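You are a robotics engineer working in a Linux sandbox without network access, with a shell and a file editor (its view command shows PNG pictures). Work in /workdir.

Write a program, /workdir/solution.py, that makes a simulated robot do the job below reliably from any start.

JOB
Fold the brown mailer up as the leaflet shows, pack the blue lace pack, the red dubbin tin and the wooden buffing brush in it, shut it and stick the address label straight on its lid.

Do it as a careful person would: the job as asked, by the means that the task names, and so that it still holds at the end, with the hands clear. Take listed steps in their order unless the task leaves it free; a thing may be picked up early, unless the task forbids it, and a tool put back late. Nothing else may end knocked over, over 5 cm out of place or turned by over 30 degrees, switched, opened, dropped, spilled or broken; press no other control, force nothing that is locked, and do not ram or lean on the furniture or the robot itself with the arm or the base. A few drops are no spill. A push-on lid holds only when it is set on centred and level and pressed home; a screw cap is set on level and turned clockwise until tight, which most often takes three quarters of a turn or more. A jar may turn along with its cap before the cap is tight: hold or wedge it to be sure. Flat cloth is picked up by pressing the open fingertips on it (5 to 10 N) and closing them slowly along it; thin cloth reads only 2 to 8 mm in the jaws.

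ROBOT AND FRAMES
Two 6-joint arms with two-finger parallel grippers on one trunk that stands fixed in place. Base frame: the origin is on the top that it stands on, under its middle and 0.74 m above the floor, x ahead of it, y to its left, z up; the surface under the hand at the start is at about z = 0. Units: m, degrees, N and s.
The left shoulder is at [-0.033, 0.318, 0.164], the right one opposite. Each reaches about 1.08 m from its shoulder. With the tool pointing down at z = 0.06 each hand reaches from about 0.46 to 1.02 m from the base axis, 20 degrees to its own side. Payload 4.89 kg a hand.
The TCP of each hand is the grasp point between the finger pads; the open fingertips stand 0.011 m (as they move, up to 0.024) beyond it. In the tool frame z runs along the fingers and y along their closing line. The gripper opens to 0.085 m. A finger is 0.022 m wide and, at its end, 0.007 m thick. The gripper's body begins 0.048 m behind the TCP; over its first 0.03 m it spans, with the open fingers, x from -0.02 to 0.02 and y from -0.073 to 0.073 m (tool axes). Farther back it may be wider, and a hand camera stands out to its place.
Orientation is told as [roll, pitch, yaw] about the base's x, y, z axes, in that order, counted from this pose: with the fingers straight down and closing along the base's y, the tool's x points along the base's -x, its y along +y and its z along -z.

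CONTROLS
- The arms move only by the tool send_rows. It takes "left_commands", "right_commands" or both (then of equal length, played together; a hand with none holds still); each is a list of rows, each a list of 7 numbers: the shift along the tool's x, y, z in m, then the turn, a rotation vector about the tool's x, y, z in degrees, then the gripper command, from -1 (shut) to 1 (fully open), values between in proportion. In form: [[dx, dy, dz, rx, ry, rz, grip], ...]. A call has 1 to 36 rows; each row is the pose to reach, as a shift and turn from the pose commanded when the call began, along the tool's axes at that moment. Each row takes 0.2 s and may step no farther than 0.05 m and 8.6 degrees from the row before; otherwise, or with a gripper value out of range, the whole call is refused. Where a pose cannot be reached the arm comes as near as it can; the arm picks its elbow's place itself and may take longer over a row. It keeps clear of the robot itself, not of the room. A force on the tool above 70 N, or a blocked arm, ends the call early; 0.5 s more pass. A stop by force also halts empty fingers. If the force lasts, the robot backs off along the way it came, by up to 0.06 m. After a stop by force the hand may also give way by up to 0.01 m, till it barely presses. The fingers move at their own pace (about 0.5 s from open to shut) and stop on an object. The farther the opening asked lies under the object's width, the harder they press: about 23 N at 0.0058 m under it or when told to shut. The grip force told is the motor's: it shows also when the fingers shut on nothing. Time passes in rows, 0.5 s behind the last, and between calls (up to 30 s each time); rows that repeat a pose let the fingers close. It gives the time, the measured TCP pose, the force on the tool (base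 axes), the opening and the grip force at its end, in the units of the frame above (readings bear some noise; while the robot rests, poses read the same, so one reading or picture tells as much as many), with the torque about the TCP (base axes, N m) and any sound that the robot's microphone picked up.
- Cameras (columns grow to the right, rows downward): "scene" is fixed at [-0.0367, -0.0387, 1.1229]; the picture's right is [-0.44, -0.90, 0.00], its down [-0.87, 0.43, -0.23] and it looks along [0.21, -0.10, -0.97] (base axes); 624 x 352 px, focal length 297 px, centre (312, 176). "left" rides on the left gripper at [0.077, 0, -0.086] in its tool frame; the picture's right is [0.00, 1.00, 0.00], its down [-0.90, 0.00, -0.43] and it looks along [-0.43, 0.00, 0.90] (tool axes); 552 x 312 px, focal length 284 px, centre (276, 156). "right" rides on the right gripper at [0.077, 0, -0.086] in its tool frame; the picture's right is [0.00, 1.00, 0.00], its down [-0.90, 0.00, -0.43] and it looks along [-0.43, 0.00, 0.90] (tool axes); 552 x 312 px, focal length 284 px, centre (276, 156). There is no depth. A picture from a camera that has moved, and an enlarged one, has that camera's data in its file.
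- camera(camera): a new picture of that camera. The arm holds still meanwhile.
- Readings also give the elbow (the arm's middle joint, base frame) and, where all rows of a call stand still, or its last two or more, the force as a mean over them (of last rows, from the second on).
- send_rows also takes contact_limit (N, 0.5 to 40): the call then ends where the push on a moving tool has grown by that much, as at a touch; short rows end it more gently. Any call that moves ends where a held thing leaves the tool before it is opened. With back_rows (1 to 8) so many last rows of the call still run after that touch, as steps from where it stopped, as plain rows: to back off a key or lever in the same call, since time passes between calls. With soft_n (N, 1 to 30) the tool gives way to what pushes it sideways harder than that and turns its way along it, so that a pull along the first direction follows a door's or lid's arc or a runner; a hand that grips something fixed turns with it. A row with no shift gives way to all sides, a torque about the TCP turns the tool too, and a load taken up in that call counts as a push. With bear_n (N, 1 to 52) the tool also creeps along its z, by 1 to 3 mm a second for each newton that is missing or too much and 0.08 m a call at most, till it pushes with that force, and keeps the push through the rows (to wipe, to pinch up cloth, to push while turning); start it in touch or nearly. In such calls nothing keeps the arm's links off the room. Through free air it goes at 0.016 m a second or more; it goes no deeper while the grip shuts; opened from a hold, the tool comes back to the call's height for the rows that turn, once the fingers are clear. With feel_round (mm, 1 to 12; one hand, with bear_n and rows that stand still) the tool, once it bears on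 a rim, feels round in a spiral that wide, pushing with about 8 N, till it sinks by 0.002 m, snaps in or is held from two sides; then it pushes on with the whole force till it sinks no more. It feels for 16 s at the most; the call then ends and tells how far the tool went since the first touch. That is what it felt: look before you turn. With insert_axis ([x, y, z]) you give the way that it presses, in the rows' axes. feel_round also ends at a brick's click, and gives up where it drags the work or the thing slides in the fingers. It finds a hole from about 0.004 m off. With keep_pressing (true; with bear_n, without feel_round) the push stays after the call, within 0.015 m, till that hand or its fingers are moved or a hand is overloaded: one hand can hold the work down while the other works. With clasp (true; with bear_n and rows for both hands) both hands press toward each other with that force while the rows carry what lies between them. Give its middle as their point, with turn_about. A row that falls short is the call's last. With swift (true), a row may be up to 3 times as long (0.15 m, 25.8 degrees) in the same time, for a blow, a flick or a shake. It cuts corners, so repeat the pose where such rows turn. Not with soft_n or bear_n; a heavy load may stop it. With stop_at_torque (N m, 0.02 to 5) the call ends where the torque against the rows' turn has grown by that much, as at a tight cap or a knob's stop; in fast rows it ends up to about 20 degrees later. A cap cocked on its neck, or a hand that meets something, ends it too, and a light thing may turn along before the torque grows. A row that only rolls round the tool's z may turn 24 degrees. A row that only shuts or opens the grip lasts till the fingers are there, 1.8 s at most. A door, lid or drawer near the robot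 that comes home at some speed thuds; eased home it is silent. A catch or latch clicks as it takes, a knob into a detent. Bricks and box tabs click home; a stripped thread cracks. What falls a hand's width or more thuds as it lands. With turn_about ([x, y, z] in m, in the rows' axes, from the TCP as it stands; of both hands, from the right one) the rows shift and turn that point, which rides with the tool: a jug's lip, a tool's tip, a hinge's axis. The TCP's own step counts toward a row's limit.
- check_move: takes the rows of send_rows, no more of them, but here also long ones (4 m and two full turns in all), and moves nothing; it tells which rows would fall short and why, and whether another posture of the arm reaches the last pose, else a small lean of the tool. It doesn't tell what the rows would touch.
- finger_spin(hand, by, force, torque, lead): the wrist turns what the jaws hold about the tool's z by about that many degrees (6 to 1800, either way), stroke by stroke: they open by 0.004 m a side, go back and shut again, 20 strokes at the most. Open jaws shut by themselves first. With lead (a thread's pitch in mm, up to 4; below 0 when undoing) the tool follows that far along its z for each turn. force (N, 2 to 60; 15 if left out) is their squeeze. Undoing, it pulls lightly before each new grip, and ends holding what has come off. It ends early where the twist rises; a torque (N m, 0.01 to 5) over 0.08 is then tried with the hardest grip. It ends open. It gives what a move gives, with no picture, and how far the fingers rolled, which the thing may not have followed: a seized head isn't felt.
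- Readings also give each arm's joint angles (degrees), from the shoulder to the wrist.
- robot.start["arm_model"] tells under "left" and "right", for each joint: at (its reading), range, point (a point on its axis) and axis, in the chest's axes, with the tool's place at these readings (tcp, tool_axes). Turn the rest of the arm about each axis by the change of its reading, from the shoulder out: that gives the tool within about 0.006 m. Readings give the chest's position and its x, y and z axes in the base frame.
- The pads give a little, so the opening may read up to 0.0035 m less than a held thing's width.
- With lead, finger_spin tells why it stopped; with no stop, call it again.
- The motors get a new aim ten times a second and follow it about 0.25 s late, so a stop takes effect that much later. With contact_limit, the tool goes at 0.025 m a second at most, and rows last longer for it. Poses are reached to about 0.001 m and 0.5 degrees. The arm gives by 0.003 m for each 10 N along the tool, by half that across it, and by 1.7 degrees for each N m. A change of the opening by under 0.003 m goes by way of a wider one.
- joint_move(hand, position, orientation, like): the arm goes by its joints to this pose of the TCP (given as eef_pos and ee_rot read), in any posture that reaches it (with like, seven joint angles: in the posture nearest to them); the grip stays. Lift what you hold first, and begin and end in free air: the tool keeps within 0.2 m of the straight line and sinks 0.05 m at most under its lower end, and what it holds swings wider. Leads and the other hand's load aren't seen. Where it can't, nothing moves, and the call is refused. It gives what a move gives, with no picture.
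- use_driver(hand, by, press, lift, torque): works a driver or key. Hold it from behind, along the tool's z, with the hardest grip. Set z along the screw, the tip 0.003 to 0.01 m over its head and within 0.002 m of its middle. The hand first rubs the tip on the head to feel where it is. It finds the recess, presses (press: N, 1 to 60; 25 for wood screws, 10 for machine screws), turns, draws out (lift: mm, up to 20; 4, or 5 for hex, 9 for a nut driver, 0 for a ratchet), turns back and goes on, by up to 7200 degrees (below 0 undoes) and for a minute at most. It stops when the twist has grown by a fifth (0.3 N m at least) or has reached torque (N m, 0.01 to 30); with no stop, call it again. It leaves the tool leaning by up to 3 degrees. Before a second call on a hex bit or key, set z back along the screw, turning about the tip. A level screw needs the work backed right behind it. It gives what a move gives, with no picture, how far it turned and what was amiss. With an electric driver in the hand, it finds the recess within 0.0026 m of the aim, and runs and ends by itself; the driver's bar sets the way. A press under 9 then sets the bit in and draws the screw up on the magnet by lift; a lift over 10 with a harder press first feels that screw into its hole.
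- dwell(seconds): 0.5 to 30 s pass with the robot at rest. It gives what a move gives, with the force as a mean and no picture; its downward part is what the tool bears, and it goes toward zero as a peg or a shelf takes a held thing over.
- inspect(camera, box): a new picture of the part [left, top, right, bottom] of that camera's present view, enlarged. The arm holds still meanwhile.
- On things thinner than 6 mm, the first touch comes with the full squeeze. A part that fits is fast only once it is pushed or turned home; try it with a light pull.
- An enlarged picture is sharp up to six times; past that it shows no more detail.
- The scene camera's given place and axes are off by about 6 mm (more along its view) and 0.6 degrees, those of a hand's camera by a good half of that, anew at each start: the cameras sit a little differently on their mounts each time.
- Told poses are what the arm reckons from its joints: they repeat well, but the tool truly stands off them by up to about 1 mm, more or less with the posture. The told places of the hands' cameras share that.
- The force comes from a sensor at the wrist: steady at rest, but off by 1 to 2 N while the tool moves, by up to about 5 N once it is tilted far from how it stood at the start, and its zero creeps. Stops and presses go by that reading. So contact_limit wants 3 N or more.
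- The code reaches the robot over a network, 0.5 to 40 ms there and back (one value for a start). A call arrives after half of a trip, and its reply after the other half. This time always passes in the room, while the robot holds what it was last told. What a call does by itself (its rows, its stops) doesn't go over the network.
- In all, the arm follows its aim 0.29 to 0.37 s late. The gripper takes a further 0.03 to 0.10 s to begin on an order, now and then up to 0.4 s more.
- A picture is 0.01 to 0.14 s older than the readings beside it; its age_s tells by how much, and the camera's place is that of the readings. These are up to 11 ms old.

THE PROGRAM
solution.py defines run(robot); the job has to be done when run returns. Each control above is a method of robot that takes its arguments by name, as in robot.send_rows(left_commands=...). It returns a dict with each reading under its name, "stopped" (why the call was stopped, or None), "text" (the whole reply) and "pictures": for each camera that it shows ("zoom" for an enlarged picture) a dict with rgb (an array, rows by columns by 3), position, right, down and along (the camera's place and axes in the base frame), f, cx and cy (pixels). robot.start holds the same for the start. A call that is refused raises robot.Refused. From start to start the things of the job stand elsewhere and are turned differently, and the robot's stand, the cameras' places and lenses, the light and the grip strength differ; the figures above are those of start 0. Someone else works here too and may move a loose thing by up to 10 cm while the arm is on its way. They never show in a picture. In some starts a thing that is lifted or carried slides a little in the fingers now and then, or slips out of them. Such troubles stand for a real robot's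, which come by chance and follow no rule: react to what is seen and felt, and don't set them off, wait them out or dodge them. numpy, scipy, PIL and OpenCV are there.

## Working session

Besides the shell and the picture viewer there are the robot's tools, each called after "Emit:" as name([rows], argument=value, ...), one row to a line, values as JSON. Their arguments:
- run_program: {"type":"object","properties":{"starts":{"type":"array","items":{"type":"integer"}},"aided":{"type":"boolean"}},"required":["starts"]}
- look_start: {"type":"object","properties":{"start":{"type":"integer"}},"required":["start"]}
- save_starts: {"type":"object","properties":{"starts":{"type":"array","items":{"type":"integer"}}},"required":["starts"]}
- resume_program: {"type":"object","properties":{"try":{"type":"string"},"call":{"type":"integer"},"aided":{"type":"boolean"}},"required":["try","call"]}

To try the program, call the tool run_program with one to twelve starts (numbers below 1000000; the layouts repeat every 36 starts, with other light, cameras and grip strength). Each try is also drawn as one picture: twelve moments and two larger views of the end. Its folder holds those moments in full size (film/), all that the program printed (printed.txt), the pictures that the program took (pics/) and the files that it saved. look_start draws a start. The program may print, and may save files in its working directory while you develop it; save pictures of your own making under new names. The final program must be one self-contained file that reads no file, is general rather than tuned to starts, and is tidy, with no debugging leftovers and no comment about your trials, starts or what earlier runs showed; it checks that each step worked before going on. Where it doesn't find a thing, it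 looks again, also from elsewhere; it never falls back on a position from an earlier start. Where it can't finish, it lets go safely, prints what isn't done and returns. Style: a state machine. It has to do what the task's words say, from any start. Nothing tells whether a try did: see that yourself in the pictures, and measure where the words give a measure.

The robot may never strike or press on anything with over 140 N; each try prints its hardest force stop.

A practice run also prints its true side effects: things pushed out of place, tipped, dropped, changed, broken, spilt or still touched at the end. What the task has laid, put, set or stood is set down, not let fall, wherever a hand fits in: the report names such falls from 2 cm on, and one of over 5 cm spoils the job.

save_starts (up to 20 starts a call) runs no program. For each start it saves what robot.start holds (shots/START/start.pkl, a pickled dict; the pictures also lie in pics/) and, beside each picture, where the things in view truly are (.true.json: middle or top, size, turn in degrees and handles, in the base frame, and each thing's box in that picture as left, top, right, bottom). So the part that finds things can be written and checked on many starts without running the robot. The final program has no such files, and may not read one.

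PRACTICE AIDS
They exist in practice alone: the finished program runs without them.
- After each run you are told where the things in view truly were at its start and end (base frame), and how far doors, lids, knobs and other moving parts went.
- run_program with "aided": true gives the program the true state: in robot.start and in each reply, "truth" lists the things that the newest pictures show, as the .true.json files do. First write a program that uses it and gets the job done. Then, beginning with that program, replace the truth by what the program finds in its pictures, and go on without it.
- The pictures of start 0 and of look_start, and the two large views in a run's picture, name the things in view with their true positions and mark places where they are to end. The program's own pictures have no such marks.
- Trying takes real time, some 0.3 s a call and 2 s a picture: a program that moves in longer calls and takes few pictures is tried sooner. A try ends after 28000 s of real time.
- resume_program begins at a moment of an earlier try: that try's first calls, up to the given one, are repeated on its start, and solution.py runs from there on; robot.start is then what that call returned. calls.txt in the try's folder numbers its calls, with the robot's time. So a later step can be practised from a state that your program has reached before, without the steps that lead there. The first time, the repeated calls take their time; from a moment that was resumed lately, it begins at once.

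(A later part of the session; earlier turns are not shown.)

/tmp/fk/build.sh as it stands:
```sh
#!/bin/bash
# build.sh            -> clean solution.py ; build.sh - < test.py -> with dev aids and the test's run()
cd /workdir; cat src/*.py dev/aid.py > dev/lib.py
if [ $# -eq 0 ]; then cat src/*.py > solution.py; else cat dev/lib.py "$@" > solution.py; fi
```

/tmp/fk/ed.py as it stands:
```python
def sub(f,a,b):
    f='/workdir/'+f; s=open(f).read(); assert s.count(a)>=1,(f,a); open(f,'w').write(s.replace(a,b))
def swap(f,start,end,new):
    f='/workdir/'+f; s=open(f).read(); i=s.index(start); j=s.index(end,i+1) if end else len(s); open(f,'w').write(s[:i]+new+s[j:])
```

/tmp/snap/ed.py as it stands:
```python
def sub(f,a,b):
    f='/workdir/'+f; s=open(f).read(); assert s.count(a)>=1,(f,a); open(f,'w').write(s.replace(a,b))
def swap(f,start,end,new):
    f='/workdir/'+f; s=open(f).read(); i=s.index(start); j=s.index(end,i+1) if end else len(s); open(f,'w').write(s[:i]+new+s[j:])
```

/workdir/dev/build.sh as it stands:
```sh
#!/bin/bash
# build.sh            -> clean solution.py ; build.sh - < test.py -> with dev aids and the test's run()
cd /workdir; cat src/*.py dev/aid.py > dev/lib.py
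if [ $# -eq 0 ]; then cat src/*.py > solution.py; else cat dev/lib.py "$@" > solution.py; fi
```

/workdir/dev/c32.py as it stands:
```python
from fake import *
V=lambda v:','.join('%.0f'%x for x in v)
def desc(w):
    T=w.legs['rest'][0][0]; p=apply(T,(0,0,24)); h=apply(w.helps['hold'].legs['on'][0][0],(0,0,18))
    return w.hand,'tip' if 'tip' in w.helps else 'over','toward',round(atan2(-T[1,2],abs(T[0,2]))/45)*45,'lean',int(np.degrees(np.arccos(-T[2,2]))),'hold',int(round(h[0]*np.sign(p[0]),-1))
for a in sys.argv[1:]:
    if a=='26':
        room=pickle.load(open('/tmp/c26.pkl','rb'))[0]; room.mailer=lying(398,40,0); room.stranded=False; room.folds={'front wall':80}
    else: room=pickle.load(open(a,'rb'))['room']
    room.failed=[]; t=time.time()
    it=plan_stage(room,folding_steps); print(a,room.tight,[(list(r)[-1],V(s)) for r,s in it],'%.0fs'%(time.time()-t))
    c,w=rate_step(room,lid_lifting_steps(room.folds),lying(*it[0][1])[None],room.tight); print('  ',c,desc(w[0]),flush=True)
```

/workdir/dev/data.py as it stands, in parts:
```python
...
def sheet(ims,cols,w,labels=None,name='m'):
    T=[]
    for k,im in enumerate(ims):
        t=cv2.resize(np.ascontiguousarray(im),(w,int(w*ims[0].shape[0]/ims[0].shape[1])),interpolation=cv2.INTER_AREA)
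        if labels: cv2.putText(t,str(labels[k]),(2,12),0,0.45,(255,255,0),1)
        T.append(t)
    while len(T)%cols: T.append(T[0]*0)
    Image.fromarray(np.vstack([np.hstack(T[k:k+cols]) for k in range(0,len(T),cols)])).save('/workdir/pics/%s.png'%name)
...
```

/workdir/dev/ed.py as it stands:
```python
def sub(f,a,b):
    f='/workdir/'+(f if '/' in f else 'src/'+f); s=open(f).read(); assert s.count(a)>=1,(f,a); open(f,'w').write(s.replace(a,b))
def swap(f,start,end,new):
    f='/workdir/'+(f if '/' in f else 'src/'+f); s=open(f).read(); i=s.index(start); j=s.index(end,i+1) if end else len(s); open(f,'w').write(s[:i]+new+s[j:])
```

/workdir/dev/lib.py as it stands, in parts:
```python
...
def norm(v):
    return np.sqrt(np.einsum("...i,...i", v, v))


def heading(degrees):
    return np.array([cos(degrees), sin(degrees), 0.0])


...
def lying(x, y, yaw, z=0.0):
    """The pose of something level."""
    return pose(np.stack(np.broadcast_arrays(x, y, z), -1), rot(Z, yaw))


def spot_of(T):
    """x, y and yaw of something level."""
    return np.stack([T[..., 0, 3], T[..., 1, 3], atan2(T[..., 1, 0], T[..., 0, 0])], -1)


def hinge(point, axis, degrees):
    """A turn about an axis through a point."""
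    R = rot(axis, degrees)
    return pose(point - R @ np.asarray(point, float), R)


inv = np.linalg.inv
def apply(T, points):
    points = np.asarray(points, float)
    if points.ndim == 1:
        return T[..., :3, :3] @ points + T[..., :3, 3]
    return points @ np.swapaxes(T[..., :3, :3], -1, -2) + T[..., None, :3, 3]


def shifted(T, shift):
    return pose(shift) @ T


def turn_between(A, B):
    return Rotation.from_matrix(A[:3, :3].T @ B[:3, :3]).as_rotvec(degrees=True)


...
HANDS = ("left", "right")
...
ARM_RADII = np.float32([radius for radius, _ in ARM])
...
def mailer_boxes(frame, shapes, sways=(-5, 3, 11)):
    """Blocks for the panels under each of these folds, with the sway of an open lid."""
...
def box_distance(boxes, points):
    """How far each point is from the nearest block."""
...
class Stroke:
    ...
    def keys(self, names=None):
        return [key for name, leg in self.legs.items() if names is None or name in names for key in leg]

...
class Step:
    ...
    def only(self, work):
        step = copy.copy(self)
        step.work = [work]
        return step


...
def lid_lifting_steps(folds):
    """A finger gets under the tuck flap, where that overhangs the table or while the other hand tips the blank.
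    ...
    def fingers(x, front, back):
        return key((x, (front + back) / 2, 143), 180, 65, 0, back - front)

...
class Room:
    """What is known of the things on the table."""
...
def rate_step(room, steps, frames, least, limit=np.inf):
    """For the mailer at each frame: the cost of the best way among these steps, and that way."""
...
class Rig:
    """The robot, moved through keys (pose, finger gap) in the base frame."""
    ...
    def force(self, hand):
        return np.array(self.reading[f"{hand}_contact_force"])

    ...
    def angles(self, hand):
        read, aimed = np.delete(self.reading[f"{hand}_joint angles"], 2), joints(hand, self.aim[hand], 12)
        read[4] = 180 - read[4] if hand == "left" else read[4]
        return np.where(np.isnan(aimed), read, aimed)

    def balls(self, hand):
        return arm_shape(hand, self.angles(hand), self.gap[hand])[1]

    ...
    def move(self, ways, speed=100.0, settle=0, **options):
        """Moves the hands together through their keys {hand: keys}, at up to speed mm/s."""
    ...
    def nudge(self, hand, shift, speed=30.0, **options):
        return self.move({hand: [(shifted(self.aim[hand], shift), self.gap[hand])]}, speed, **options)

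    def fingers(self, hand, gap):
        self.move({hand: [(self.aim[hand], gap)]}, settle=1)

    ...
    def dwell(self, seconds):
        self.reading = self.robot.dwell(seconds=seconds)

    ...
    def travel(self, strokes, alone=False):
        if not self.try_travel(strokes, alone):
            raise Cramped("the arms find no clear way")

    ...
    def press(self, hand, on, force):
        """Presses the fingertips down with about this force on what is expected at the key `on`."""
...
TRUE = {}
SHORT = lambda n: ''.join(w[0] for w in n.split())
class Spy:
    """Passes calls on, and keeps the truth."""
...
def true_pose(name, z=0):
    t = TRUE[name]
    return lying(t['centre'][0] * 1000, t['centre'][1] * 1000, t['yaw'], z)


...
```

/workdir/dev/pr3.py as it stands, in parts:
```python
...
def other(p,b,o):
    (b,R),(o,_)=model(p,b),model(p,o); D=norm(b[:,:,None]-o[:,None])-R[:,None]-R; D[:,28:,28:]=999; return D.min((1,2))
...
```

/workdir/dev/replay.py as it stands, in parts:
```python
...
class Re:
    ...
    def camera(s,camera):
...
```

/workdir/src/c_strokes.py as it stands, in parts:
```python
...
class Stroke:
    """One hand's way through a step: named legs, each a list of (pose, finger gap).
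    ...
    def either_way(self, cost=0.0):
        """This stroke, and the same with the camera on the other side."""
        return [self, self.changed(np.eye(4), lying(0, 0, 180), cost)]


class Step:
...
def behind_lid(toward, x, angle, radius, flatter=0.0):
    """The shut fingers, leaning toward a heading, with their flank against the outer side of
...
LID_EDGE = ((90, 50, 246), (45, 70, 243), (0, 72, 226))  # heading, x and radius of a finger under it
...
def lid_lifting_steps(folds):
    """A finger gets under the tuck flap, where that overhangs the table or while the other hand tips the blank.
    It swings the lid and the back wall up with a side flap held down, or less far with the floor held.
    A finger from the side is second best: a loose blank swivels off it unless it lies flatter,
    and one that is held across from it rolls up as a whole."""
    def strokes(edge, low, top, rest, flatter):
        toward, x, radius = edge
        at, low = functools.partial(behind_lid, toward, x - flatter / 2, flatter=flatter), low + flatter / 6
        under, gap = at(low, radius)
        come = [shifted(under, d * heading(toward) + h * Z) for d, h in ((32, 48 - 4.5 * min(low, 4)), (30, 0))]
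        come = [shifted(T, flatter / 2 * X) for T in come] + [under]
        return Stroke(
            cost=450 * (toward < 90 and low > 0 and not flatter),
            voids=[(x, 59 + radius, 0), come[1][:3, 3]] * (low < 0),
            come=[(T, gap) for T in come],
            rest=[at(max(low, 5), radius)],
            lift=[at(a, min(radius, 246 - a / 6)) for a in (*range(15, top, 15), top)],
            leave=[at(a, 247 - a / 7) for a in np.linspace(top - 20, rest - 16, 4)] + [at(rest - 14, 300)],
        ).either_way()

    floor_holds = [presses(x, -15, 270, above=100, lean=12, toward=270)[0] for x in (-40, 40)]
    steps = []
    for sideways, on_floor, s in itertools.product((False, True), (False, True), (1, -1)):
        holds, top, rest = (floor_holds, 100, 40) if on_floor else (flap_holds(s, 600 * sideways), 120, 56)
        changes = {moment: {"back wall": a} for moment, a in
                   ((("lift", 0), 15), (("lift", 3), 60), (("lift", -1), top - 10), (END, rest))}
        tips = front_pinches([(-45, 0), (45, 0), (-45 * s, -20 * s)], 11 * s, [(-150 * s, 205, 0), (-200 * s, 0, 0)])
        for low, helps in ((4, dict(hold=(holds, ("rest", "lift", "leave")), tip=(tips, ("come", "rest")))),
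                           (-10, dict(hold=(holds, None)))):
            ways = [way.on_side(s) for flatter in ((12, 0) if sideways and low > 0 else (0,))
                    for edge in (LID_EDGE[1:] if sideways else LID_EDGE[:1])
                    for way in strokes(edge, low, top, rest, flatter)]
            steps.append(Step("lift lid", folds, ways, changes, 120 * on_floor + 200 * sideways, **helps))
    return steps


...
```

Emit:
resume_program(try="103_start282", call=115, aided=true)

```text
start 282: the program ran to its end; ended at 292 s after 7 calls; force stops 0; side effects: kit box flap is still touched; kit box right inner is still touched; picture: runs/109_start282/film.png
truly, at the start (base frame, m): brown mailer middle [0.014, -0.224, 0.002], turned -70.0 degrees; blue lace pack middle [0.257, -0.444, 0.018], turned -104.0 degrees; brown mailer inside top [0.017, -0.222, 0.003], turned -70.0 degrees; red dubbin tin middle [0.345, -0.465, 0.018], turned -108.0 degrees; wooden buffing brush middle [0.434, -0.476, 0.019], turned -97.0 degrees; address label middle [0.09, 0.25, 0.075], turned -124.0 degrees; mailer leaflet middle [0.509, -0.123, 0.133], turned -105.0 degrees; brown mailer right lid wing middle [0.236, -0.273, 0.002], turned to 0.0 degrees (shut 90.0, open 0.0); goods board middle [0.346, -0.46, 0.005], turned -100.0 degrees; brown mailer tuck flap middle [0.283, -0.128, 0.002], turned to -0.0 degrees (shut 90.0, open 0.0); brown mailer lid middle [0.196, -0.159, 0.002], turned to -0.0 degrees (shut 90.0, open 0.0); brown mailer right back ear middle [0.147, -0.311, 0.002], turned to 0.0 degrees (shut 90.0, open 0.0); brown mailer back wall middle [0.106, -0.191, 0.002], turned to -0.0 degrees (shut 90.0, open 0.0); brown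 mailer left lid wing middle [0.155, -0.045, 0.002], turned to 0.0 degrees (shut 90.0, open 0.0)
truly, at the end (base frame, m): brown mailer middle [-0.041, -0.286, 0.002], turned 40.0 degrees; blue lace pack middle [0.257, -0.444, 0.018], turned -104.0 degrees; brown mailer inside top [-0.043, -0.282, 0.003], turned 40.0 degrees; red dubbin tin middle [0.345, -0.465, 0.018], turned -108.0 degrees; wooden buffing brush middle [0.434, -0.476, 0.019], turned -97.0 degrees; address label middle [0.09, 0.25, 0.075], turned -124.0 degrees; brown mailer right wall top middle [0.1, -0.168, 0.001], turned to -0.9 degrees (shut 90.0, open 0.0); brown mailer right inner wall middle [0.132, -0.141, 0.001], turned to 1.0 degrees (shut 90.0, open 0.0); brown mailer tuck flap middle [-0.009, -0.324, 0.195], turned to 2.2 degrees (shut 90.0, open 0.0); brown mailer right outer wall middle [0.068, -0.194, 0.002], turned to -0.0 degrees (shut 90.0, open 0.0); brown mailer right back ear middle [0.023, -0.165, 0.038], turned to -1.5 degrees (shut 90.0, open 0.0); brown mailer right front ear middle [0.102, -0.267, 0.038], turned to -38.1 degrees (shut 90.0, open 0.0); brown mailer lid middle [-0.045, -0.28, 0.122], turned to 25.1 degrees (shut 90.0, open 0.0); brown mailer left lid wing middle [-0.138, -0.357, 0.122], turned to 0.1 degrees (shut 90.0, open 0.0); brown mailer right lid wing middle [0.046, -0.201, 0.123], turned to -3.5 degrees (shut 90.0, open 0.0); brown mailer front wall middle [-0.002, -0.332, 0.04], turned to 87.4 degrees (shut 90.0, open 0.0)
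truly, parts that move: brown mailer right lid wing turns from 90 (shut) to 0 (open) degrees: 0 at the start, -14.5 to 0.1 on the way, -3.5 at the end; brown mailer tuck flap turns from 90 (shut) to 0 (open) degrees: -0 at the start, -0 to 8.3 on the way, 2.2 at the end; brown mailer lid turns from 90 (shut) to 0 (open) degrees: -0 at the start, -0 to 28.9 on the way, 25.1 at the end; brown mailer right back ear turns from 90 (shut) to 0 (open) degrees: 0 at the start, -1.5 to 5.2 on the way, -1.5 at the end; brown mailer back wall turns from 90 (shut) to 0 (open) degrees: -0 at the start, -0 to -0 on the way, -0 at the end; brown mailer left lid wing turns from 90 (shut) to 0 (open) degrees: 0 at the start, 0 to 0.1 on the way, 0.1 at the end; brown mailer right wall top turns from 90 (shut) to 0 (open) degrees: 0.2 at the start, -0.9 to 2.1 on the way, -0.9 at the end; brown mailer right inner wall turns from 90 (shut) to 0 (open) degrees: 1.1 at the start, 1 to 1.9 on the way, 1 at the end
30 [ -39. -284.   40.] 11 -44,280,115 -2,1,-4 0,1,23 fw=88 l=16 tf=8 rfe=-38 rbe=5 row=8 rwt=2 riw=1 rlw=-14
60 [ -40. -285.   40.] 8 -44,191,201 -1,1,-2 -0,0,23 fw=87 l=29 tf=6 rfe=-38 rbe=1 row=4 rwt=2 riw=2 rlw=-4
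120 [ -41. -286.   40.] 0 -47,-39,194 -2,1,-0 -0,1,23 fw=87 l=25 tf=2 rfe=-38 rbe=-2 rlw=-4
```

```bash
cd /workdir/dev; cat /tmp/c32.txt; pkill -f c32.py; python - <<'E'
from ed import *
swap('c_strokes.py','    def strokes(edge, low, top, rest, flatter):','    floor_holds =','''    def strokes(edge, low, top, rest, flatter):
        toward, x, radius = edge
        at = functools.partial(behind_lid, toward, 40 if toward == 45 else x - flatter / 2, flatter=flatter)
        under, gap = behind_lid(toward, x, low + flatter / 6, radius, flatter)
        come = [shifted(under, d * heading(toward) + h * Z) for d, h in ((32, 48 - 4.5 * low), (30, 0), (0, 0))]
        return Stroke(
            cost=450 * (toward == 0 and low > 0 and not flatter),
            voids=[(x, 59 + radius, 0), come[1][:3, 3]] * (low < 0),
            come=[(T, gap) for T in come],
            rest=[at(5 + flatter / 12, radius)],
            lift=[at(a, min(radius, 246 - a / 6)) for a in (*range(15, top, 15), top)],
            leave=[at(a, 247 - a / 7) for a in np.linspace(top - 20, rest - 16, 4)] + [at(rest - 14, 300)],
        ).either_way()

''')
sub('c_strokes.py','(LID_EDGE[1:] if sideways else LID_EDGE[:1])','(LID_EDGE[2:] if sideways else LID_EDGE[:2])')
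sub('c_strokes.py','''    A finger from the side is second best: a loose blank swivels off it unless it lies flatter,
    and one that is held across from it rolls up as a whole."""''','''    A finger that enters at the corner goes on along the far edge. One under the side edge is second best: a loose
    blank swivels off it unless it lies flatter, and a blank that is held across from it rolls up as a whole."""''')
E
./build.sh; export OMP_NUM_THREADS=1; timeout 110 python c32.py 26 & timeout 110 python c32.py /tmp/rp/103_start287/104_plan.pkl /tmp/rp/103_start282/78_plan.pkl; wait
```

```text
/tmp/rp/103_start287/104_plan.pkl 6.0 [('back wall', '263,54,-69'), ('back wall', '263,54,-69'), ('right back ear', '323,34,-57'), ('right inner wall', '323,34,-57'), ('left back ear', '303,14,231'), ('left inner wall', '303,14,231')] 26s
   [50.] ('left', 'over', 'toward', 90, 'lean', 38, 'hold', 190)
/tmp/rp/103_start287/104_plan.pkl 6.0 [('back wall', '263,54,-69'), ('back wall', '263,54,-69'), ('right back ear', '323,34,-57'), ('right inner wall', '323,34,-57'), ('left back ear', '303,14,231'), ('left inner wall', '303,14,231')] 28s
   [50.] ('left', 'over', 'toward', 90, 'lean', 38, 'hold', 190)
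/tmp/rp/103_start282/78_plan.pkl -2.0 [('back wall', '-40,-288,41'), ('back wall', '300,12,89'), ('right back ear', '400,392,89'), ('left back ear', '440,392,641'), ('left inner wall', '440,392,641'), ('right inner wall', '380,372,989')] 52s
   [2143.7] ('right', 'over', 'toward', 45, 'lean', 42, 'hold', -190)
26 6.0 [('back wall', '338,140,300'), ('back wall', '338,140,660'), ('right back ear', '338,140,660'), ('right inner wall', '338,140,1020'), ('left back ear', '398,120,1332'), ('left inner wall', '398,120,1332')] 99s
   [50.] ('left', 'tip', 'toward', 45, 'lean', 42, 'hold', -190)
```

```bash
cd /workdir/dev; cat > t_look.py <<'E'
def V(v): return ','.join('%.0f' % x for x in v)
def run(robot):
    R = Spy(robot); R.start = R.dwell(seconds=0.5); room = Room(); rig = Rig(R, room); rig.gap = dict(left=0.0, right=0.0)
    room.table, room.walls = np.array([[-95, -1300], [715, 670.]]), np.array([[-1000, -1325], [740, 695.]])
    def show(t):
        R.camera(camera='right' if t[0] != 'L' else 'left')
        M = true_pose('brown mailer')
        print(t, np.round(spot_of(M), 1), TRUE['brown mailer'].get('tilt'), V(apply(inv(M) @ rig.at('left'), (0, 0, 24))), V(rig.force('right')), ' '.join('%s=%.0f' % (SHORT(k), TRUE[k]['now']) for k in ('front wall', 'back wall', 'lid')))
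    H = hinge((185, 0, 0), Y, 11); M = room.mailer = lying(337.6, 123.4, -59.9); room.folds = {'front wall': 80}
    flat = M @ inv(H) @ inv(M) @ rig.at('right'); P = lambda keys: [(M @ T, g) for T, g in keys]
    step = lid_lifting_steps(room.folds)[STEP]; w = step.work[WORK]; hold = step.helps['hold'][0][1]
    print(V(apply(w.legs['rest'][0][0], (0, 0, 24))), V(turn_between(rig.at('left'), M @ w.legs['rest'][0][0])))
    rig.nudge('left', M[:3, :3] @ (-30, 10, 3), 80)
    rig.move({'left': P(w.legs['come'][1:] + w.legs['rest'])}, 80); print(V(rig.force('left')))
    rig.move({'right': [(flat, 0)]}, 30)
    rig.fingers('right', 60); rig.nudge('right', 56 * Z, 150); show('released')
    rig.travel({'right': P(hold.keys())}, True); rig.move({'right': P(hold.legs['come'])}, 80); rig.press('right', P(hold.legs['on'])[0], 25)
    rig.move({'left': P(w.legs['lift'])}, 125); rig.dwell(5); rig.move({'left': P(w.legs['leave'])}, 150); show('Left')
STEP, WORK = 2, 2
E
./build.sh dev/t_look.py
```

```text
(no output)
```

Emit:
resume_program(try="103_start278", call=95, aided=true)

```text
start 278: the program ran to its end; ended at 304 s after 15 calls; force stops 0; side effects: kit box right inner is still touched; picture: runs/110_start278/film.png
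truly, at the start (base frame, m): brown mailer middle [0.053, -0.673, 0.002], turned -96.0 degrees; blue lace pack middle [0.348, -0.928, 0.018], turned 103.0 degrees; brown mailer inside top [0.057, -0.674, 0.003], turned -96.0 degrees; red dubbin tin middle [0.26, -0.949, 0.018], turned 99.0 degrees; wooden buffing brush middle [0.175, -0.979, 0.019], turned 110.0 degrees; address label middle [0.138, -0.174, 0.075], turned -117.0 degrees; goods board middle [0.261, -0.954, 0.005], turned 107.0 degrees; brown mailer right lid wing middle [0.232, -0.815, 0.002], turned to 0.0 degrees (shut 90.0, open 0.0); brown mailer tuck flap middle [0.337, -0.705, 0.002], turned to -0.0 degrees (shut 90.0, open 0.0); brown mailer lid middle [0.246, -0.695, 0.002], turned to -0.0 degrees (shut 90.0, open 0.0); brown mailer right back ear middle [0.135, -0.81, 0.002], turned to 0.0 degrees (shut 90.0, open 0.0); brown mailer back wall middle [0.15, -0.684, 0.002], turned to -0.0 degrees (shut 90.0, open 0.0); brown mailer right wall top middle [0.033, -0.856, 0.002], turned to 0.0 degrees (shut 90.0, open 0.0); brown mailer right outer wall middle [0.037, -0.814, 0.002], turned to -0.0 degrees (shut 90.0, open 0.0); brown mailer right inner wall middle [0.028, -0.897, 0.002], turned to 0.0 degrees (shut 90.0, open 0.0); brown mailer left lid wing middle [0.259, -0.575, 0.002], turned to 0.0 degrees (shut 90.0, open 0.0)
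truly, at the end (base frame, m): brown mailer middle [0.338, 0.119, 0.002], turned -62.0 degrees; blue lace pack middle [0.348, -0.928, 0.018], turned 103.0 degrees; brown mailer inside top [0.342, 0.12, 0.003], turned -62.0 degrees; red dubbin tin middle [0.26, -0.949, 0.018], turned 99.0 degrees; wooden buffing brush middle [0.175, -0.979, 0.019], turned 110.0 degrees; address label middle [0.138, -0.174, 0.075], turned -117.0 degrees; brown mailer right wall top middle [0.424, -0.044, 0.001], turned to -0.9 degrees (shut 90.0, open 0.0); brown mailer right inner wall middle [0.443, -0.081, 0.001], turned to 1.0 degrees (shut 90.0, open 0.0); brown mailer right outer wall middle [0.404, -0.007, 0.002], turned to -0.0 degrees (shut 90.0, open 0.0); brown mailer right back ear middle [0.466, 0.043, 0.033], turned to -1.3 degrees (shut 90.0, open 0.0); brown mailer right front ear middle [0.339, -0.024, 0.038], turned to -1.1 degrees (shut 90.0, open 0.0); brown mailer tuck flap middle [0.493, 0.2, 0.196], turned to -8.3 degrees (shut 90.0, open 0.0); brown mailer right lid wing middle [0.505, 0.07, 0.118], turned to 1.2 degrees (shut 90.0, open 0.0); brown mailer back wall middle [0.407, 0.155, 0.035], turned to 59.9 degrees (shut 90.0, open 0.0); brown mailer left lid wing middle [0.393, 0.284, 0.118], turned to 0.1 degrees (shut 90.0, open 0.0); brown mailer front wall middle [0.28, 0.088, 0.039], turned to 80.4 degrees (shut 90.0, open 0.0)
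truly, parts that move: brown mailer right lid wing turns from 90 (shut) to 0 (open) degrees: 0 at the start, 0 to 1.3 on the way, 1.2 at the end; brown mailer tuck flap turns from 90 (shut) to 0 (open) degrees: -0 at the start, -8.3 to 1.1 on the way, -8.3 at the end; brown mailer lid turns from 90 (shut) to 0 (open) degrees: -0 at the start, -0 to 7 on the way, 7 at the end; brown mailer right back ear turns from 90 (shut) to 0 (open) degrees: 0 at the start, -1.3 to 0.7 on the way, -1.3 at the end; brown mailer back wall turns from 90 (shut) to 0 (open) degrees: -0 at the start, -0 to 59.9 on the way, 59.9 at the end; brown mailer right wall top turns from 90 (shut) to 0 (open) degrees: 0 at the start, -0.9 to 1.1 on the way, -0.9 at the end; brown mailer right outer wall turns from 90 (shut) to 0 (open) degrees: -0 at the start, -0 to 1.4 on the way, -0 at the end; brown mailer right inner wall turns from 90 (shut) to 0 (open) degrees: 0 at the start, 0 to 1.2 on the way, 1 at the end
-46,307,14 -29,-5,29
2,4,0
released [337. 119. -62.] 4 -60,308,14 -0,-0,1 fw=80 bw=3 l=3
Left [338. 119. -62.] 0 -59,291,197 -2,1,26 fw=80 bw=60 l=7
```

```bash
cd /workdir/dev; python - <<'E'
from ed import *
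sub('dev/t_look.py',"('front wall', 'back wall', 'lid')","('back wall', 'lid', 'tuck flap')")
sub('dev/t_look.py',"show('released')","show('Lreleased')")
sub('dev/t_look.py',"rig.dwell(5); rig.move({'left': P(w.legs['leave'])}, 150); show('Left')","""rig.dwell(5); show('Ltop')
    B = mailer_boxes(true_pose('brown mailer'), [{k: TRUE[k]['now'] for k in ('back wall', 'lid', 'tuck flap')}])[4:5]
    for h in HANDS: d = box_distance(B, rig.balls(h)) - ARM_RADII; print(h, d.min(), d.argmin(), V(rig.angles(h)))
    print(rate_step(room, [step.only(w)], M[None], -20)[0], rate_step(room, [step.only(w)], true_pose('brown mailer')[None], -20)[0])
    R.camera(camera='scene'); rig.move({'left': P(w.legs['leave'])}, 150); show('Left')""")
E
./build.sh dev/t_look.py
```

```text
(no output)
```

Emit:
resume_program(try="103_start278", call=95, aided=true)

```text
start 278: the program ran to its end; ended at 304 s after 17 calls; force stops 0; side effects: kit box right inner is still touched; picture: runs/111_start278/film.png
truly, at the start (base frame, m): brown mailer middle [0.053, -0.673, 0.002], turned -96.0 degrees; blue lace pack middle [0.348, -0.928, 0.018], turned 103.0 degrees; brown mailer inside top [0.057, -0.674, 0.003], turned -96.0 degrees; red dubbin tin middle [0.26, -0.949, 0.018], turned 99.0 degrees; wooden buffing brush middle [0.175, -0.979, 0.019], turned 110.0 degrees; address label middle [0.138, -0.174, 0.075], turned -117.0 degrees; goods board middle [0.261, -0.954, 0.005], turned 107.0 degrees; brown mailer right lid wing middle [0.232, -0.815, 0.002], turned to 0.0 degrees (shut 90.0, open 0.0); brown mailer tuck flap middle [0.337, -0.705, 0.002], turned to -0.0 degrees (shut 90.0, open 0.0); brown mailer lid middle [0.246, -0.695, 0.002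], turned to -0.0 degrees (shut 90.0, open 0.0); brown mailer right back ear middle [0.135, -0.81, 0.002], turned to 0.0 degrees (shut 90.0, open 0.0); brown mailer back wall middle [0.15, -0.684, 0.002], turned to -0.0 degrees (shut 90.0, open 0.0); brown mailer right wall top middle [0.033, -0.856, 0.002], turned to 0.0 degrees (shut 90.0, open 0.0); brown mailer right outer wall middle [0.037, -0.814, 0.002], turned to -0.0 degrees (shut 90.0, open 0.0); brown mailer right inner wall middle [0.028, -0.897, 0.002], turned to 0.0 degrees (shut 90.0, open 0.0); brown mailer left lid wing middle [0.259, -0.575, 0.002], turned to 0.0 degrees (shut 90.0, open 0.0)
truly, at the end (base frame, m): brown mailer middle [0.337, 0.119, 0.002], turned -62.0 degrees; blue lace pack middle [0.348, -0.928, 0.018], turned 103.0 degrees; brown mailer inside top [0.341, 0.121, 0.003], turned -62.0 degrees; red dubbin tin middle [0.26, -0.949, 0.018], turned 99.0 degrees; wooden buffing brush middle [0.175, -0.979, 0.019], turned 110.0 degrees; address label middle [0.138, -0.174, 0.075], turned -117.0 degrees; brown mailer right wall top middle [0.423, -0.044, 0.001], turned to -0.8 degrees (shut 90.0, open 0.0); brown mailer right inner wall middle [0.443, -0.08, 0.001], turned to 0.9 degrees (shut 90.0, open 0.0); brown mailer right outer wall middle [0.404, -0.007, 0.002], turned to -0.0 degrees (shut 90.0, open 0.0); brown mailer right back ear middle [0.466, 0.043, 0.033], turned to -1.3 degrees (shut 90.0, open 0.0); brown mailer right front ear middle [0.338, -0.024, 0.038], turned to -1.1 degrees (shut 90.0, open 0.0); brown mailer tuck flap middle [0.492, 0.2, 0.196], turned to -8.8 degrees (shut 90.0, open 0.0); brown mailer right lid wing middle [0.504, 0.07, 0.118], turned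 to 1.2 degrees (shut 90.0, open 0.0); brown mailer back wall middle [0.407, 0.155, 0.035], turned to 60.0 degrees (shut 90.0, open 0.0); brown mailer left lid wing middle [0.392, 0.284, 0.118], turned to 0.1 degrees (shut 90.0, open 0.0); brown mailer front wall middle [0.28, 0.088, 0.039], turned to 80.4 degrees (shut 90.0, open 0.0)
truly, parts that move: brown mailer right lid wing turns from 90 (shut) to 0 (open) degrees: 0 at the start, 0 to 1.3 on the way, 1.2 at the end; brown mailer tuck flap turns from 90 (shut) to 0 (open) degrees: -0 at the start, -8.8 to 1.1 on the way, -8.8 at the end; brown mailer lid turns from 90 (shut) to 0 (open) degrees: -0 at the start, -0 to 6.8 on the way, 0.9 at the end; brown mailer right back ear turns from 90 (shut) to 0 (open) degrees: 0 at the start, -1.3 to 0.7 on the way, -1.3 at the end; brown mailer back wall turns from 90 (shut) to 0 (open) degrees: -0 at the start, -0 to 60 on the way, 60 at the end; brown mailer right wall top turns from 90 (shut) to 0 (open) degrees: 0 at the start, -0.8 to 1.1 on the way, -0.8 at the end; brown mailer right outer wall turns from 90 (shut) to 0 (open) degrees: -0 at the start, -0 to 1.3 on the way, -0 at the end; brown mailer right inner wall turns from 90 (shut) to 0 (open) degrees: 0 at the start, 0 to 1.2 on the way, 0.9 at the end
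-46,307,14 -29,-5,29
2,3,0
Lreleased [337. 119. -62.] 4 -60,308,14 -1,0,1 bw=3 l=3 tf=1
Ltop [337. 119. -62.] 0 -46,-42,196 -2,1,25 bw=3 l=7 tf=-8
left 324.6734 35 17,-24,128,100,105,77
right 204.68533 39 18,22,121,138,114,-103
[650.] [476.5]
Left [337. 119. -62.] 0 -59,291,197 -2,1,25 bw=60 l=1 tf=-9
```

```bash
cd /workdir/dev; python -c "
import glob,numpy as np; from PIL import Image; from data import sheet
P=[p for p in sorted(glob.glob(sorted(glob.glob('../runs/11*_start278'))[-1]+'/pics/*.png'))][-4:]
sheet([np.array(Image.open(p).convert('RGB')) for p in P],2,560,[p[-13:-4] for p in P])"
```

```text
(no output)
```

View /workdir/pics/m.png

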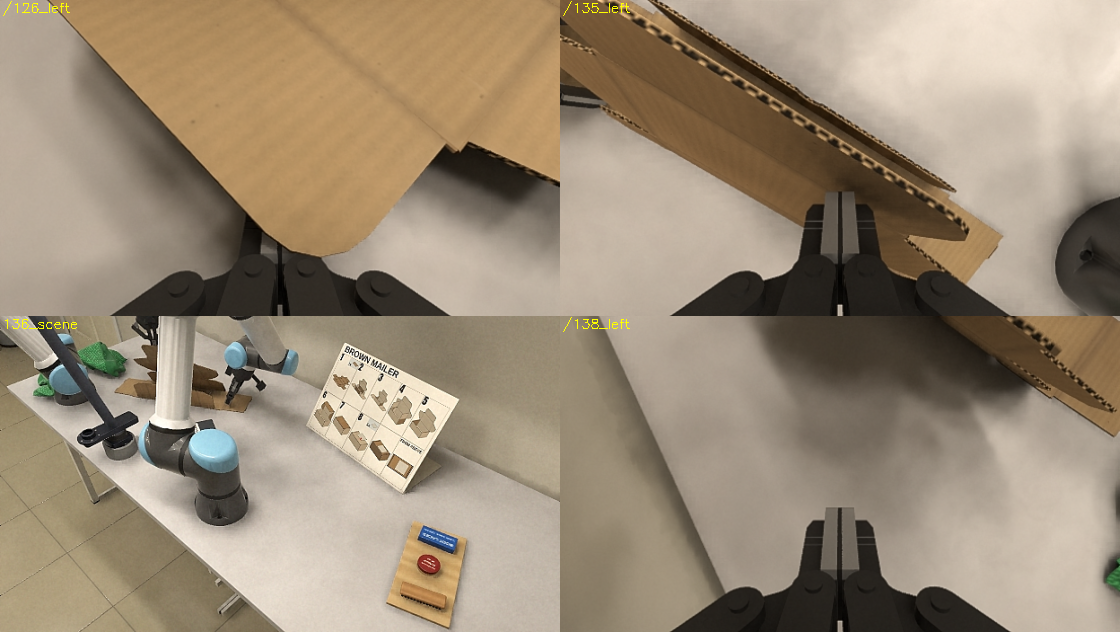

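```bash
cd /workdir/dev; python - <<'E'
from ed import *
swap('c_strokes.py','    def strokes(edge, low, top, rest, flatter):','    floor_holds =','''    def strokes(edge, low, top, rest, flatter):
        def at(angle, radius):
            if toward == 45:
                return behind_lid(toward, 40, angle, radius + max(7 - angle / 9, 0))
            return behind_lid(toward, x - flatter / 2, angle, radius, flatter)

        toward, x, radius = edge
        under, gap = behind_lid(toward, x, low + flatter / 6, radius, flatter)
        come = [shifted(under, d * heading(toward) + h * Z) for d, h in ((32, 48 - 4.5 * low), (30, 0), (0, 0))]
        return Stroke(
            cost=6 * (90 - toward) + 450 * (toward == 0 and low > 0 and not flatter),
            voids=[(x, 59 + radius, 0), come[1][:3, 3]] * (low < 0),
            come=[(T, gap) for T in come],
            rest=[at(5 + flatter / 12, radius)],
            lift=[at(a, min(radius, 246 - a / 6)) for a in (*range(15, top, 15), top)],
            leave=[at(a, 247 - a / 7) for a in np.linspace(top - 20, rest - 16, 4)] + [at(rest - 14, 300)],
        ).either_way()

''')
sub('c_strokes.py','120 * on_floor + 200 * sideways','120 * on_floor')
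sub('c_strokes.py','''    A finger that enters at the corner goes on along the far edge. One under the side edge is second best: a loose
    blank swivels off it unless it lies flatter, and a blank that is held across from it rolls up as a whole."""''','''    The far edge is best, so a finger that enters at the corner goes on along it. Off a finger under the side edge,
    a loose blank swivels unless that lies flatter, and a blank that is held across from it rolls up as a whole."""''')
swap('dev/t_look.py',"rig.dwell(5); show('Ltop')","STEP, WORK","rig.dwell(5); show('Ltop')\n")
sub('dev/t_look.py',"def run(robot):\n","""def other(robot):
    R = Spy(robot); R.start = R.dwell(seconds=0.5); room = Room(); rig = Rig(R, room); rig.gap['right'] = 0.0
    M = lying(-43.5, -283.4, 39.1); w = min(lid_lifting_steps({'front wall': 80})[3].work, key=lambda w: norm(turn_between(M @ w.legs['rest'][0][0], rig.at('right'))))
    rig.move({'right': [(M @ T, g) for T, g in w.legs['come'][-1:] + w.legs['rest']]}, 80)
    rig.move({'right': [(M @ T, g) for T, g in w.legs['lift']]}, 125); R.camera(camera='right')
def run(robot):
    if robot.start['clock'] > 280: return other(robot)
""")
E
./build.sh dev/t_look.py; (OMP_NUM_THREADS=1 timeout 200 python c32.py 26 > /tmp/c32.txt 2>&1 &); sleep 1
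```

```text
(no output)
```

Emit:
resume_program(try="103_start278", call=95, aided=true)

```text
start 278: the program ran to its end; ended at 299 s after 13 calls; force stops 0; side effects: kit box flap is still touched; kit box right inner is still touched; picture: runs/112_start278/film.png
truly, at the start (base frame, m): brown mailer middle [0.053, -0.673, 0.002], turned -96.0 degrees; blue lace pack middle [0.348, -0.928, 0.018], turned 103.0 degrees; brown mailer inside top [0.057, -0.674, 0.003], turned -96.0 degrees; red dubbin tin middle [0.26, -0.949, 0.018], turned 99.0 degrees; wooden buffing brush middle [0.175, -0.979, 0.019], turned 110.0 degrees; address label middle [0.138, -0.174, 0.075], turned -117.0 degrees; goods board middle [0.261, -0.954, 0.005], turned 107.0 degrees; brown mailer right lid wing middle [0.232, -0.815, 0.002], turned to 0.0 degrees (shut 90.0, open 0.0); brown mailer tuck flap middle [0.337, -0.705, 0.002], turned to -0.0 degrees (shut 90.0, open 0.0); brown mailer lid middle [0.246, -0.695, 0.002], turned to -0.0 degrees (shut 90.0, open 0.0); brown mailer right back ear middle [0.135, -0.81, 0.002], turned to 0.0 degrees (shut 90.0, open 0.0); brown mailer back wall middle [0.15, -0.684, 0.002], turned to -0.0 degrees (shut 90.0, open 0.0); brown mailer right wall top middle [0.033, -0.856, 0.002], turned to 0.0 degrees (shut 90.0, open 0.0); brown mailer right outer wall middle [0.037, -0.814, 0.002], turned to -0.0 degrees (shut 90.0, open 0.0); brown mailer right inner wall middle [0.028, -0.897, 0.002], turned to 0.0 degrees (shut 90.0, open 0.0); brown mailer left lid wing middle [0.259, -0.575, 0.002], turned to 0.0 degrees (shut 90.0, open 0.0)
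truly, at the end (base frame, m): brown mailer middle [0.334, 0.118, 0.002], turned -59.0 degrees; blue lace pack middle [0.348, -0.928, 0.018], turned 103.0 degrees; brown mailer inside top [0.337, 0.12, 0.003], turned -59.0 degrees; red dubbin tin middle [0.26, -0.949, 0.018], turned 99.0 degrees; wooden buffing brush middle [0.175, -0.979, 0.019], turned 110.0 degrees; address label middle [0.138, -0.174, 0.075], turned -117.0 degrees; brown mailer right wall top middle [0.429, -0.039, 0.001], turned to -0.7 degrees (shut 90.0, open 0.0); brown mailer right inner wall middle [0.45, -0.074, 0.001], turned to 0.8 degrees (shut 90.0, open 0.0); brown mailer tuck flap middle [0.29, 0.092, 0.199], turned to 3.0 degrees (shut 90.0, open 0.0); brown mailer right outer wall middle [0.407, -0.003, 0.002], turned to -0.0 degrees (shut 90.0, open 0.0); brown mailer right back ear middle [0.437, 0.033, 0.036], turned to 0.7 degrees (shut 90.0, open 0.0); brown mailer right front ear middle [0.343, -0.024, 0.038], turned to -1.1 degrees (shut 90.0, open 0.0); brown mailer lid middle [0.333, 0.118, 0.121], turned to 8.2 degrees (shut 90.0, open 0.0); brown mailer right lid wing middle [0.395, 0.014, 0.121], turned to 1.2 degrees (shut 90.0, open 0.0); brown mailer left lid wing middle [0.27, 0.221, 0.121], turned to 0.1 degrees (shut 90.0, open 0.0); brown mailer front wall middle [0.278, 0.085, 0.039], turned to 80.3 degrees (shut 90.0, open 0.0)
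truly, parts that move: brown mailer right lid wing turns from 90 (shut) to 0 (open) degrees: 0 at the start, 0 to 1.3 on the way, 1.2 at the end; brown mailer tuck flap turns from 90 (shut) to 0 (open) degrees: -0 at the start, -0 to 3.2 on the way, 3 at the end; brown mailer lid turns from 90 (shut) to 0 (open) degrees: -0 at the start, -0 to 9 on the way, 8.2 at the end; brown mailer right back ear turns from 90 (shut) to 0 (open) degrees: 0 at the start, 0 to 0.7 on the way, 0.7 at the end; brown mailer back wall turns from 90 (shut) to 0 (open) degrees: -0 at the start, -0 to 2.8 on the way, 2.8 at the end; brown mailer right wall top turns from 90 (shut) to 0 (open) degrees: 0 at the start, -0.7 to 1.1 on the way, -0.7 at the end; brown mailer right outer wall turns from 90 (shut) to 0 (open) degrees: -0 at the start, -0 to 0.6 on the way, -0 at the end; brown mailer right inner wall turns from 90 (shut) to 0 (open) degrees: 0 at the start, 0 to 1.2 on the way, 0.8 at the end
-46,313,14 -29,-5,29
1,2,0
Lreleased [338. 122. -60.] 4 -47,314,15 -0,0,1 bw=3 l=2 tf=1
Ltop [334. 118. -59.] 0 -48,-37,195 0,-3,21 bw=3 l=8 tf=3
```

Emit:
resume_program(try="103_start282", call=115, aided=true)

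```text
start 282: the program ran to its end; ended at 293 s after 4 calls; force stops 0; side effects: kit box flap is still touched; kit box right inner is still touched; picture: runs/113_start282/film.png
truly, at the start (base frame, m): brown mailer middle [0.014, -0.224, 0.002], turned -70.0 degrees; blue lace pack middle [0.257, -0.444, 0.018], turned -104.0 degrees; brown mailer inside top [0.017, -0.222, 0.003], turned -70.0 degrees; red dubbin tin middle [0.345, -0.465, 0.018], turned -108.0 degrees; wooden buffing brush middle [0.434, -0.476, 0.019], turned -97.0 degrees; address label middle [0.09, 0.25, 0.075], turned -124.0 degrees; mailer leaflet middle [0.509, -0.123, 0.133], turned -105.0 degrees; brown mailer right lid wing middle [0.236, -0.273, 0.002], turned to 0.0 degrees (shut 90.0, open 0.0); goods board middle [0.346, -0.46, 0.005], turned -100.0 degrees; brown mailer tuck flap middle [0.283, -0.128, 0.002], turned to -0.0 degrees (shut 90.0, open 0.0); brown mailer lid middle [0.196, -0.159, 0.002], turned to -0.0 degrees (shut 90.0, open 0.0); brown mailer right back ear middle [0.147, -0.311, 0.002], turned to 0.0 degrees (shut 90.0, open 0.0); brown mailer back wall middle [0.106, -0.191, 0.002], turned to -0.0 degrees (shut 90.0, open 0.0); brown mailer left lid wing middle [0.155, -0.045, 0.002], turned to 0.0 degrees (shut 90.0, open 0.0)
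truly, at the end (base frame, m): brown mailer middle [-0.043, -0.283, 0.002], turned 39.0 degrees; blue lace pack middle [0.257, -0.444, 0.018], turned -104.0 degrees; brown mailer inside top [-0.045, -0.28, 0.003], turned 39.0 degrees; red dubbin tin middle [0.345, -0.465, 0.018], turned -108.0 degrees; wooden buffing brush middle [0.434, -0.476, 0.019], turned -97.0 degrees; address label middle [0.09, 0.25, 0.075], turned -124.0 degrees; brown mailer right wall top middle [0.1, -0.167, 0.001], turned to -0.9 degrees (shut 90.0, open 0.0); brown mailer right inner wall middle [0.132, -0.141, 0.001], turned to 0.9 degrees (shut 90.0, open 0.0); brown mailer tuck flap middle [-0.007, -0.327, 0.196], turned to 3.3 degrees (shut 90.0, open 0.0); brown mailer right outer wall middle [0.067, -0.193, 0.002], turned to -0.0 degrees (shut 90.0, open 0.0); brown mailer right back ear middle [0.028, -0.169, 0.035], turned to 0.5 degrees (shut 90.0, open 0.0); brown mailer right front ear middle [0.1, -0.267, 0.038], turned to -38.0 degrees (shut 90.0, open 0.0); brown mailer lid middle [-0.04, -0.286, 0.12], turned to 9.0 degrees (shut 90.0, open 0.0); brown mailer right lid wing middle [0.053, -0.21, 0.119], turned to 0.1 degrees (shut 90.0, open 0.0); brown mailer left lid wing middle [-0.134, -0.362, 0.119], turned to 0.1 degrees (shut 90.0, open 0.0); brown mailer front wall middle [-0.004, -0.33, 0.04], turned to 87.1 degrees (shut 90.0, open 0.0)
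truly, parts that move: brown mailer right lid wing turns from 90 (shut) to 0 (open) degrees: 0 at the start, 0 to 0.1 on the way, 0.1 at the end; brown mailer tuck flap turns from 90 (shut) to 0 (open) degrees: -0 at the start, -0 to 3.3 on the way, 3.3 at the end; brown mailer lid turns from 90 (shut) to 0 (open) degrees: -0 at the start, -0 to 9 on the way, 9 at the end; brown mailer right back ear turns from 90 (shut) to 0 (open) degrees: 0 at the start, 0 to 0.5 on the way, 0.5 at the end; brown mailer back wall turns from 90 (shut) to 0 (open) degrees: -0 at the start, -0 to -0 on the way, -0 at the end; brown mailer left lid wing turns from 90 (shut) to 0 (open) degrees: 0 at the start, 0 to 0.1 on the way, 0.1 at the end; brown mailer right wall top turns from 90 (shut) to 0 (open) degrees: 0.2 at the start, -0.9 to 0.2 on the way, -0.9 at the end; brown mailer right inner wall turns from 90 (shut) to 0 (open) degrees: 1.1 at the start, 0.9 to 1.1 on the way, 0.9 at the end
```

```bash
cd /workdir/dev && ./build.sh; pkill -f c32.py; cat /tmp/c32.txt | tail -20; cp ../solution.py sol_v4.py; awk '{ if (length($0)>125) print FILENAME": "FNR": "length($0) }' ../solution.py; wc -l ../solution.py; python -c "import ast;ast.parse(open('/workdir/solution.py').read())"; diff sol_v3.py sol_v4.py | head -200
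```

```text
26 6.0 [('back wall', '298,60,312'), ('back wall', '298,60,672'), ('right back ear', '298,60,672'), ('right inner wall', '298,60,672'), ('left back ear', '398,60,972'), ('left inner wall', '398,60,972')] 114s
   [50.] ('left', 'tip', 'toward', 90, 'lean', 38, 'hold', -190)
2906 ../solution.py
382a383,386
>     def mark(self):
>         """What tells this stroke from others."""
>         return self.keys()[0][0].tobytes()
> 
581c585
< def behind_lid(toward, x, angle, radius):
---
> def behind_lid(toward, x, angle, radius, flatter=0.0):
585c589
<     lean = max(40 - angle / 3 + (1 - late) * (10 - toward / 9), 15)
---
>     lean = max(40 - angle / 3 + (1 - late) * (10 - toward / 9 + flatter), 15)
594,596c598,601
< def flap_holds():
<     return [presses(x, y, 0, lean=lean, gap=60)[0].on_side(s) for s in (1, -1)
<             for x, y, lean in ((222, 0, 0), (200, 0, 25), (150, -10, 45))]
---
> def flap_holds(side=1, across=0.0):
>     """Presses on either side flap. Those across from `side` cost that much more."""
>     return [presses(x, y, 0, lean=lean, gap=60)[0].on_side(s).changed(np.eye(4), cost=across * (s != side))
>             for s in (1, -1) for x, y, lean in ((222, 0, 0), (200, 0, 25), (150, -10, 45))]
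601,613c606,625
<     It swings the lid and the back wall up with a side flap held down, or less far with the floor held."""
<     def strokes(low, top, rest):
<         for toward, x, radius in LID_EDGE:
<             under, gap = behind_lid(toward, x, low, radius)
<             come = [shifted(under, d * heading(toward) + h * Z) for d, h in ((32, 48 - 4.5 * low), (30, 0), (0, 0))]
<             yield from Stroke(
<                 voids=[(x, 59 + radius, 0), come[1][:3, 3]] * (low < 0),
<                 come=[(T, gap) for T in come],
<                 rest=[behind_lid(toward, x, 5, radius)],
<                 lift=[behind_lid(toward, x, a, min(radius, 246 - a / 6)) for a in (*range(15, top, 15), top)],
<                 leave=[behind_lid(toward, x, a, 247 - a / 7) for a in np.linspace(top - 20, rest - 16, 4)]
<                 + [behind_lid(toward, x, rest - 14, 300)],
<             ).either_way()
---
>     It swings the lid and the back wall up with a side flap held down, or less far with the floor held.
>     The far edge is best, so a finger that enters at the corner goes on along it. Off a finger under the side edge,
>     a loose blank swivels unless that lies flatter, and a blank that is held across from it rolls up as a whole."""
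>     def strokes(edge, low, top, rest, flatter):
>         def at(angle, radius):
>             if toward == 45:
>                 return behind_lid(toward, 40, angle, radius + max(7 - angle / 9, 0))
>             return behind_lid(toward, x - flatter / 2, angle, radius, flatter)
> 
>         toward, x, radius = edge
>         under, gap = behind_lid(toward, x, low + flatter / 6, radius, flatter)
>         come = [shifted(under, d * heading(toward) + h * Z) for d, h in ((32, 48 - 4.5 * low), (30, 0), (0, 0))]
>         return Stroke(
>             cost=6 * (90 - toward) + 450 * (toward == 0 and low > 0 and not flatter),
>             voids=[(x, 59 + radius, 0), come[1][:3, 3]] * (low < 0),
>             come=[(T, gap) for T in come],
>             rest=[at(5 + flatter / 12, radius)],
>             lift=[at(a, min(radius, 246 - a / 6)) for a in (*range(15, top, 15), top)],
>             leave=[at(a, 247 - a / 7) for a in np.linspace(top - 20, rest - 16, 4)] + [at(rest - 14, 300)],
>         ).either_way()
617c629,630
<     for (holds, top, rest, cost), s in itertools.product(((flap_holds(), 120, 56, 0), (floor_holds, 100, 40, 120)), (1, -1)):
---
>     for sideways, on_floor, s in itertools.product((False, True), (False, True), (1, -1)):
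>         holds, top, rest = (floor_holds, 100, 40) if on_floor else (flap_holds(s, 600 * sideways), 120, 56)
623,624c636,639
<             ways = [way.on_side(s) for way in strokes(low, top, rest)]
<             steps.append(Step("lift lid", folds, ways, changes, cost, **helps))
---
>             ways = [way.on_side(s) for flatter in ((12, 0) if sideways and low > 0 else (0,))
>                     for edge in (LID_EDGE[2:] if sideways else LID_EDGE[:2])
>                     for way in strokes(edge, low, top, rest, flatter)]
>             steps.append(Step("lift lid", folds, ways, changes, 120 * on_floor, **helps))
893a909
>         self.failed = []  # the marks of the strokes that have failed; each repeat adds to a stroke's cost
1073c1089,1090
<                 rows = np.flatnonzero((floor + work.cost < best[index]) & suited)
---
>                 work_cost = work.cost + 400 * max(room.failed.count(work.mark()) - 1, 0)
>                 rows = np.flatnonzero((floor + work_cost < best[index]) & suited)
1077c1094
<                 cost, picks = place_cost[index[rows]] + work.cost + cramp(clear, least), {}
---
>                 cost, picks = place_cost[index[rows]] + work_cost + cramp(clear, least), {}
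2500c2517,2518
<             room.shunned.append((self.tried.name, spot_of(room.mailer), cost))
---
>             room.shunned.append((self.tried.step.name, spot_of(room.mailer), cost))
>             room.failed += [self.tried.work.mark()] * bool(self.tried.helps)
2579c2597
<             self.hauls_made, self.tried = 0, self.way.step
---
>             self.hauls_made, self.tried = 0, self.way
```

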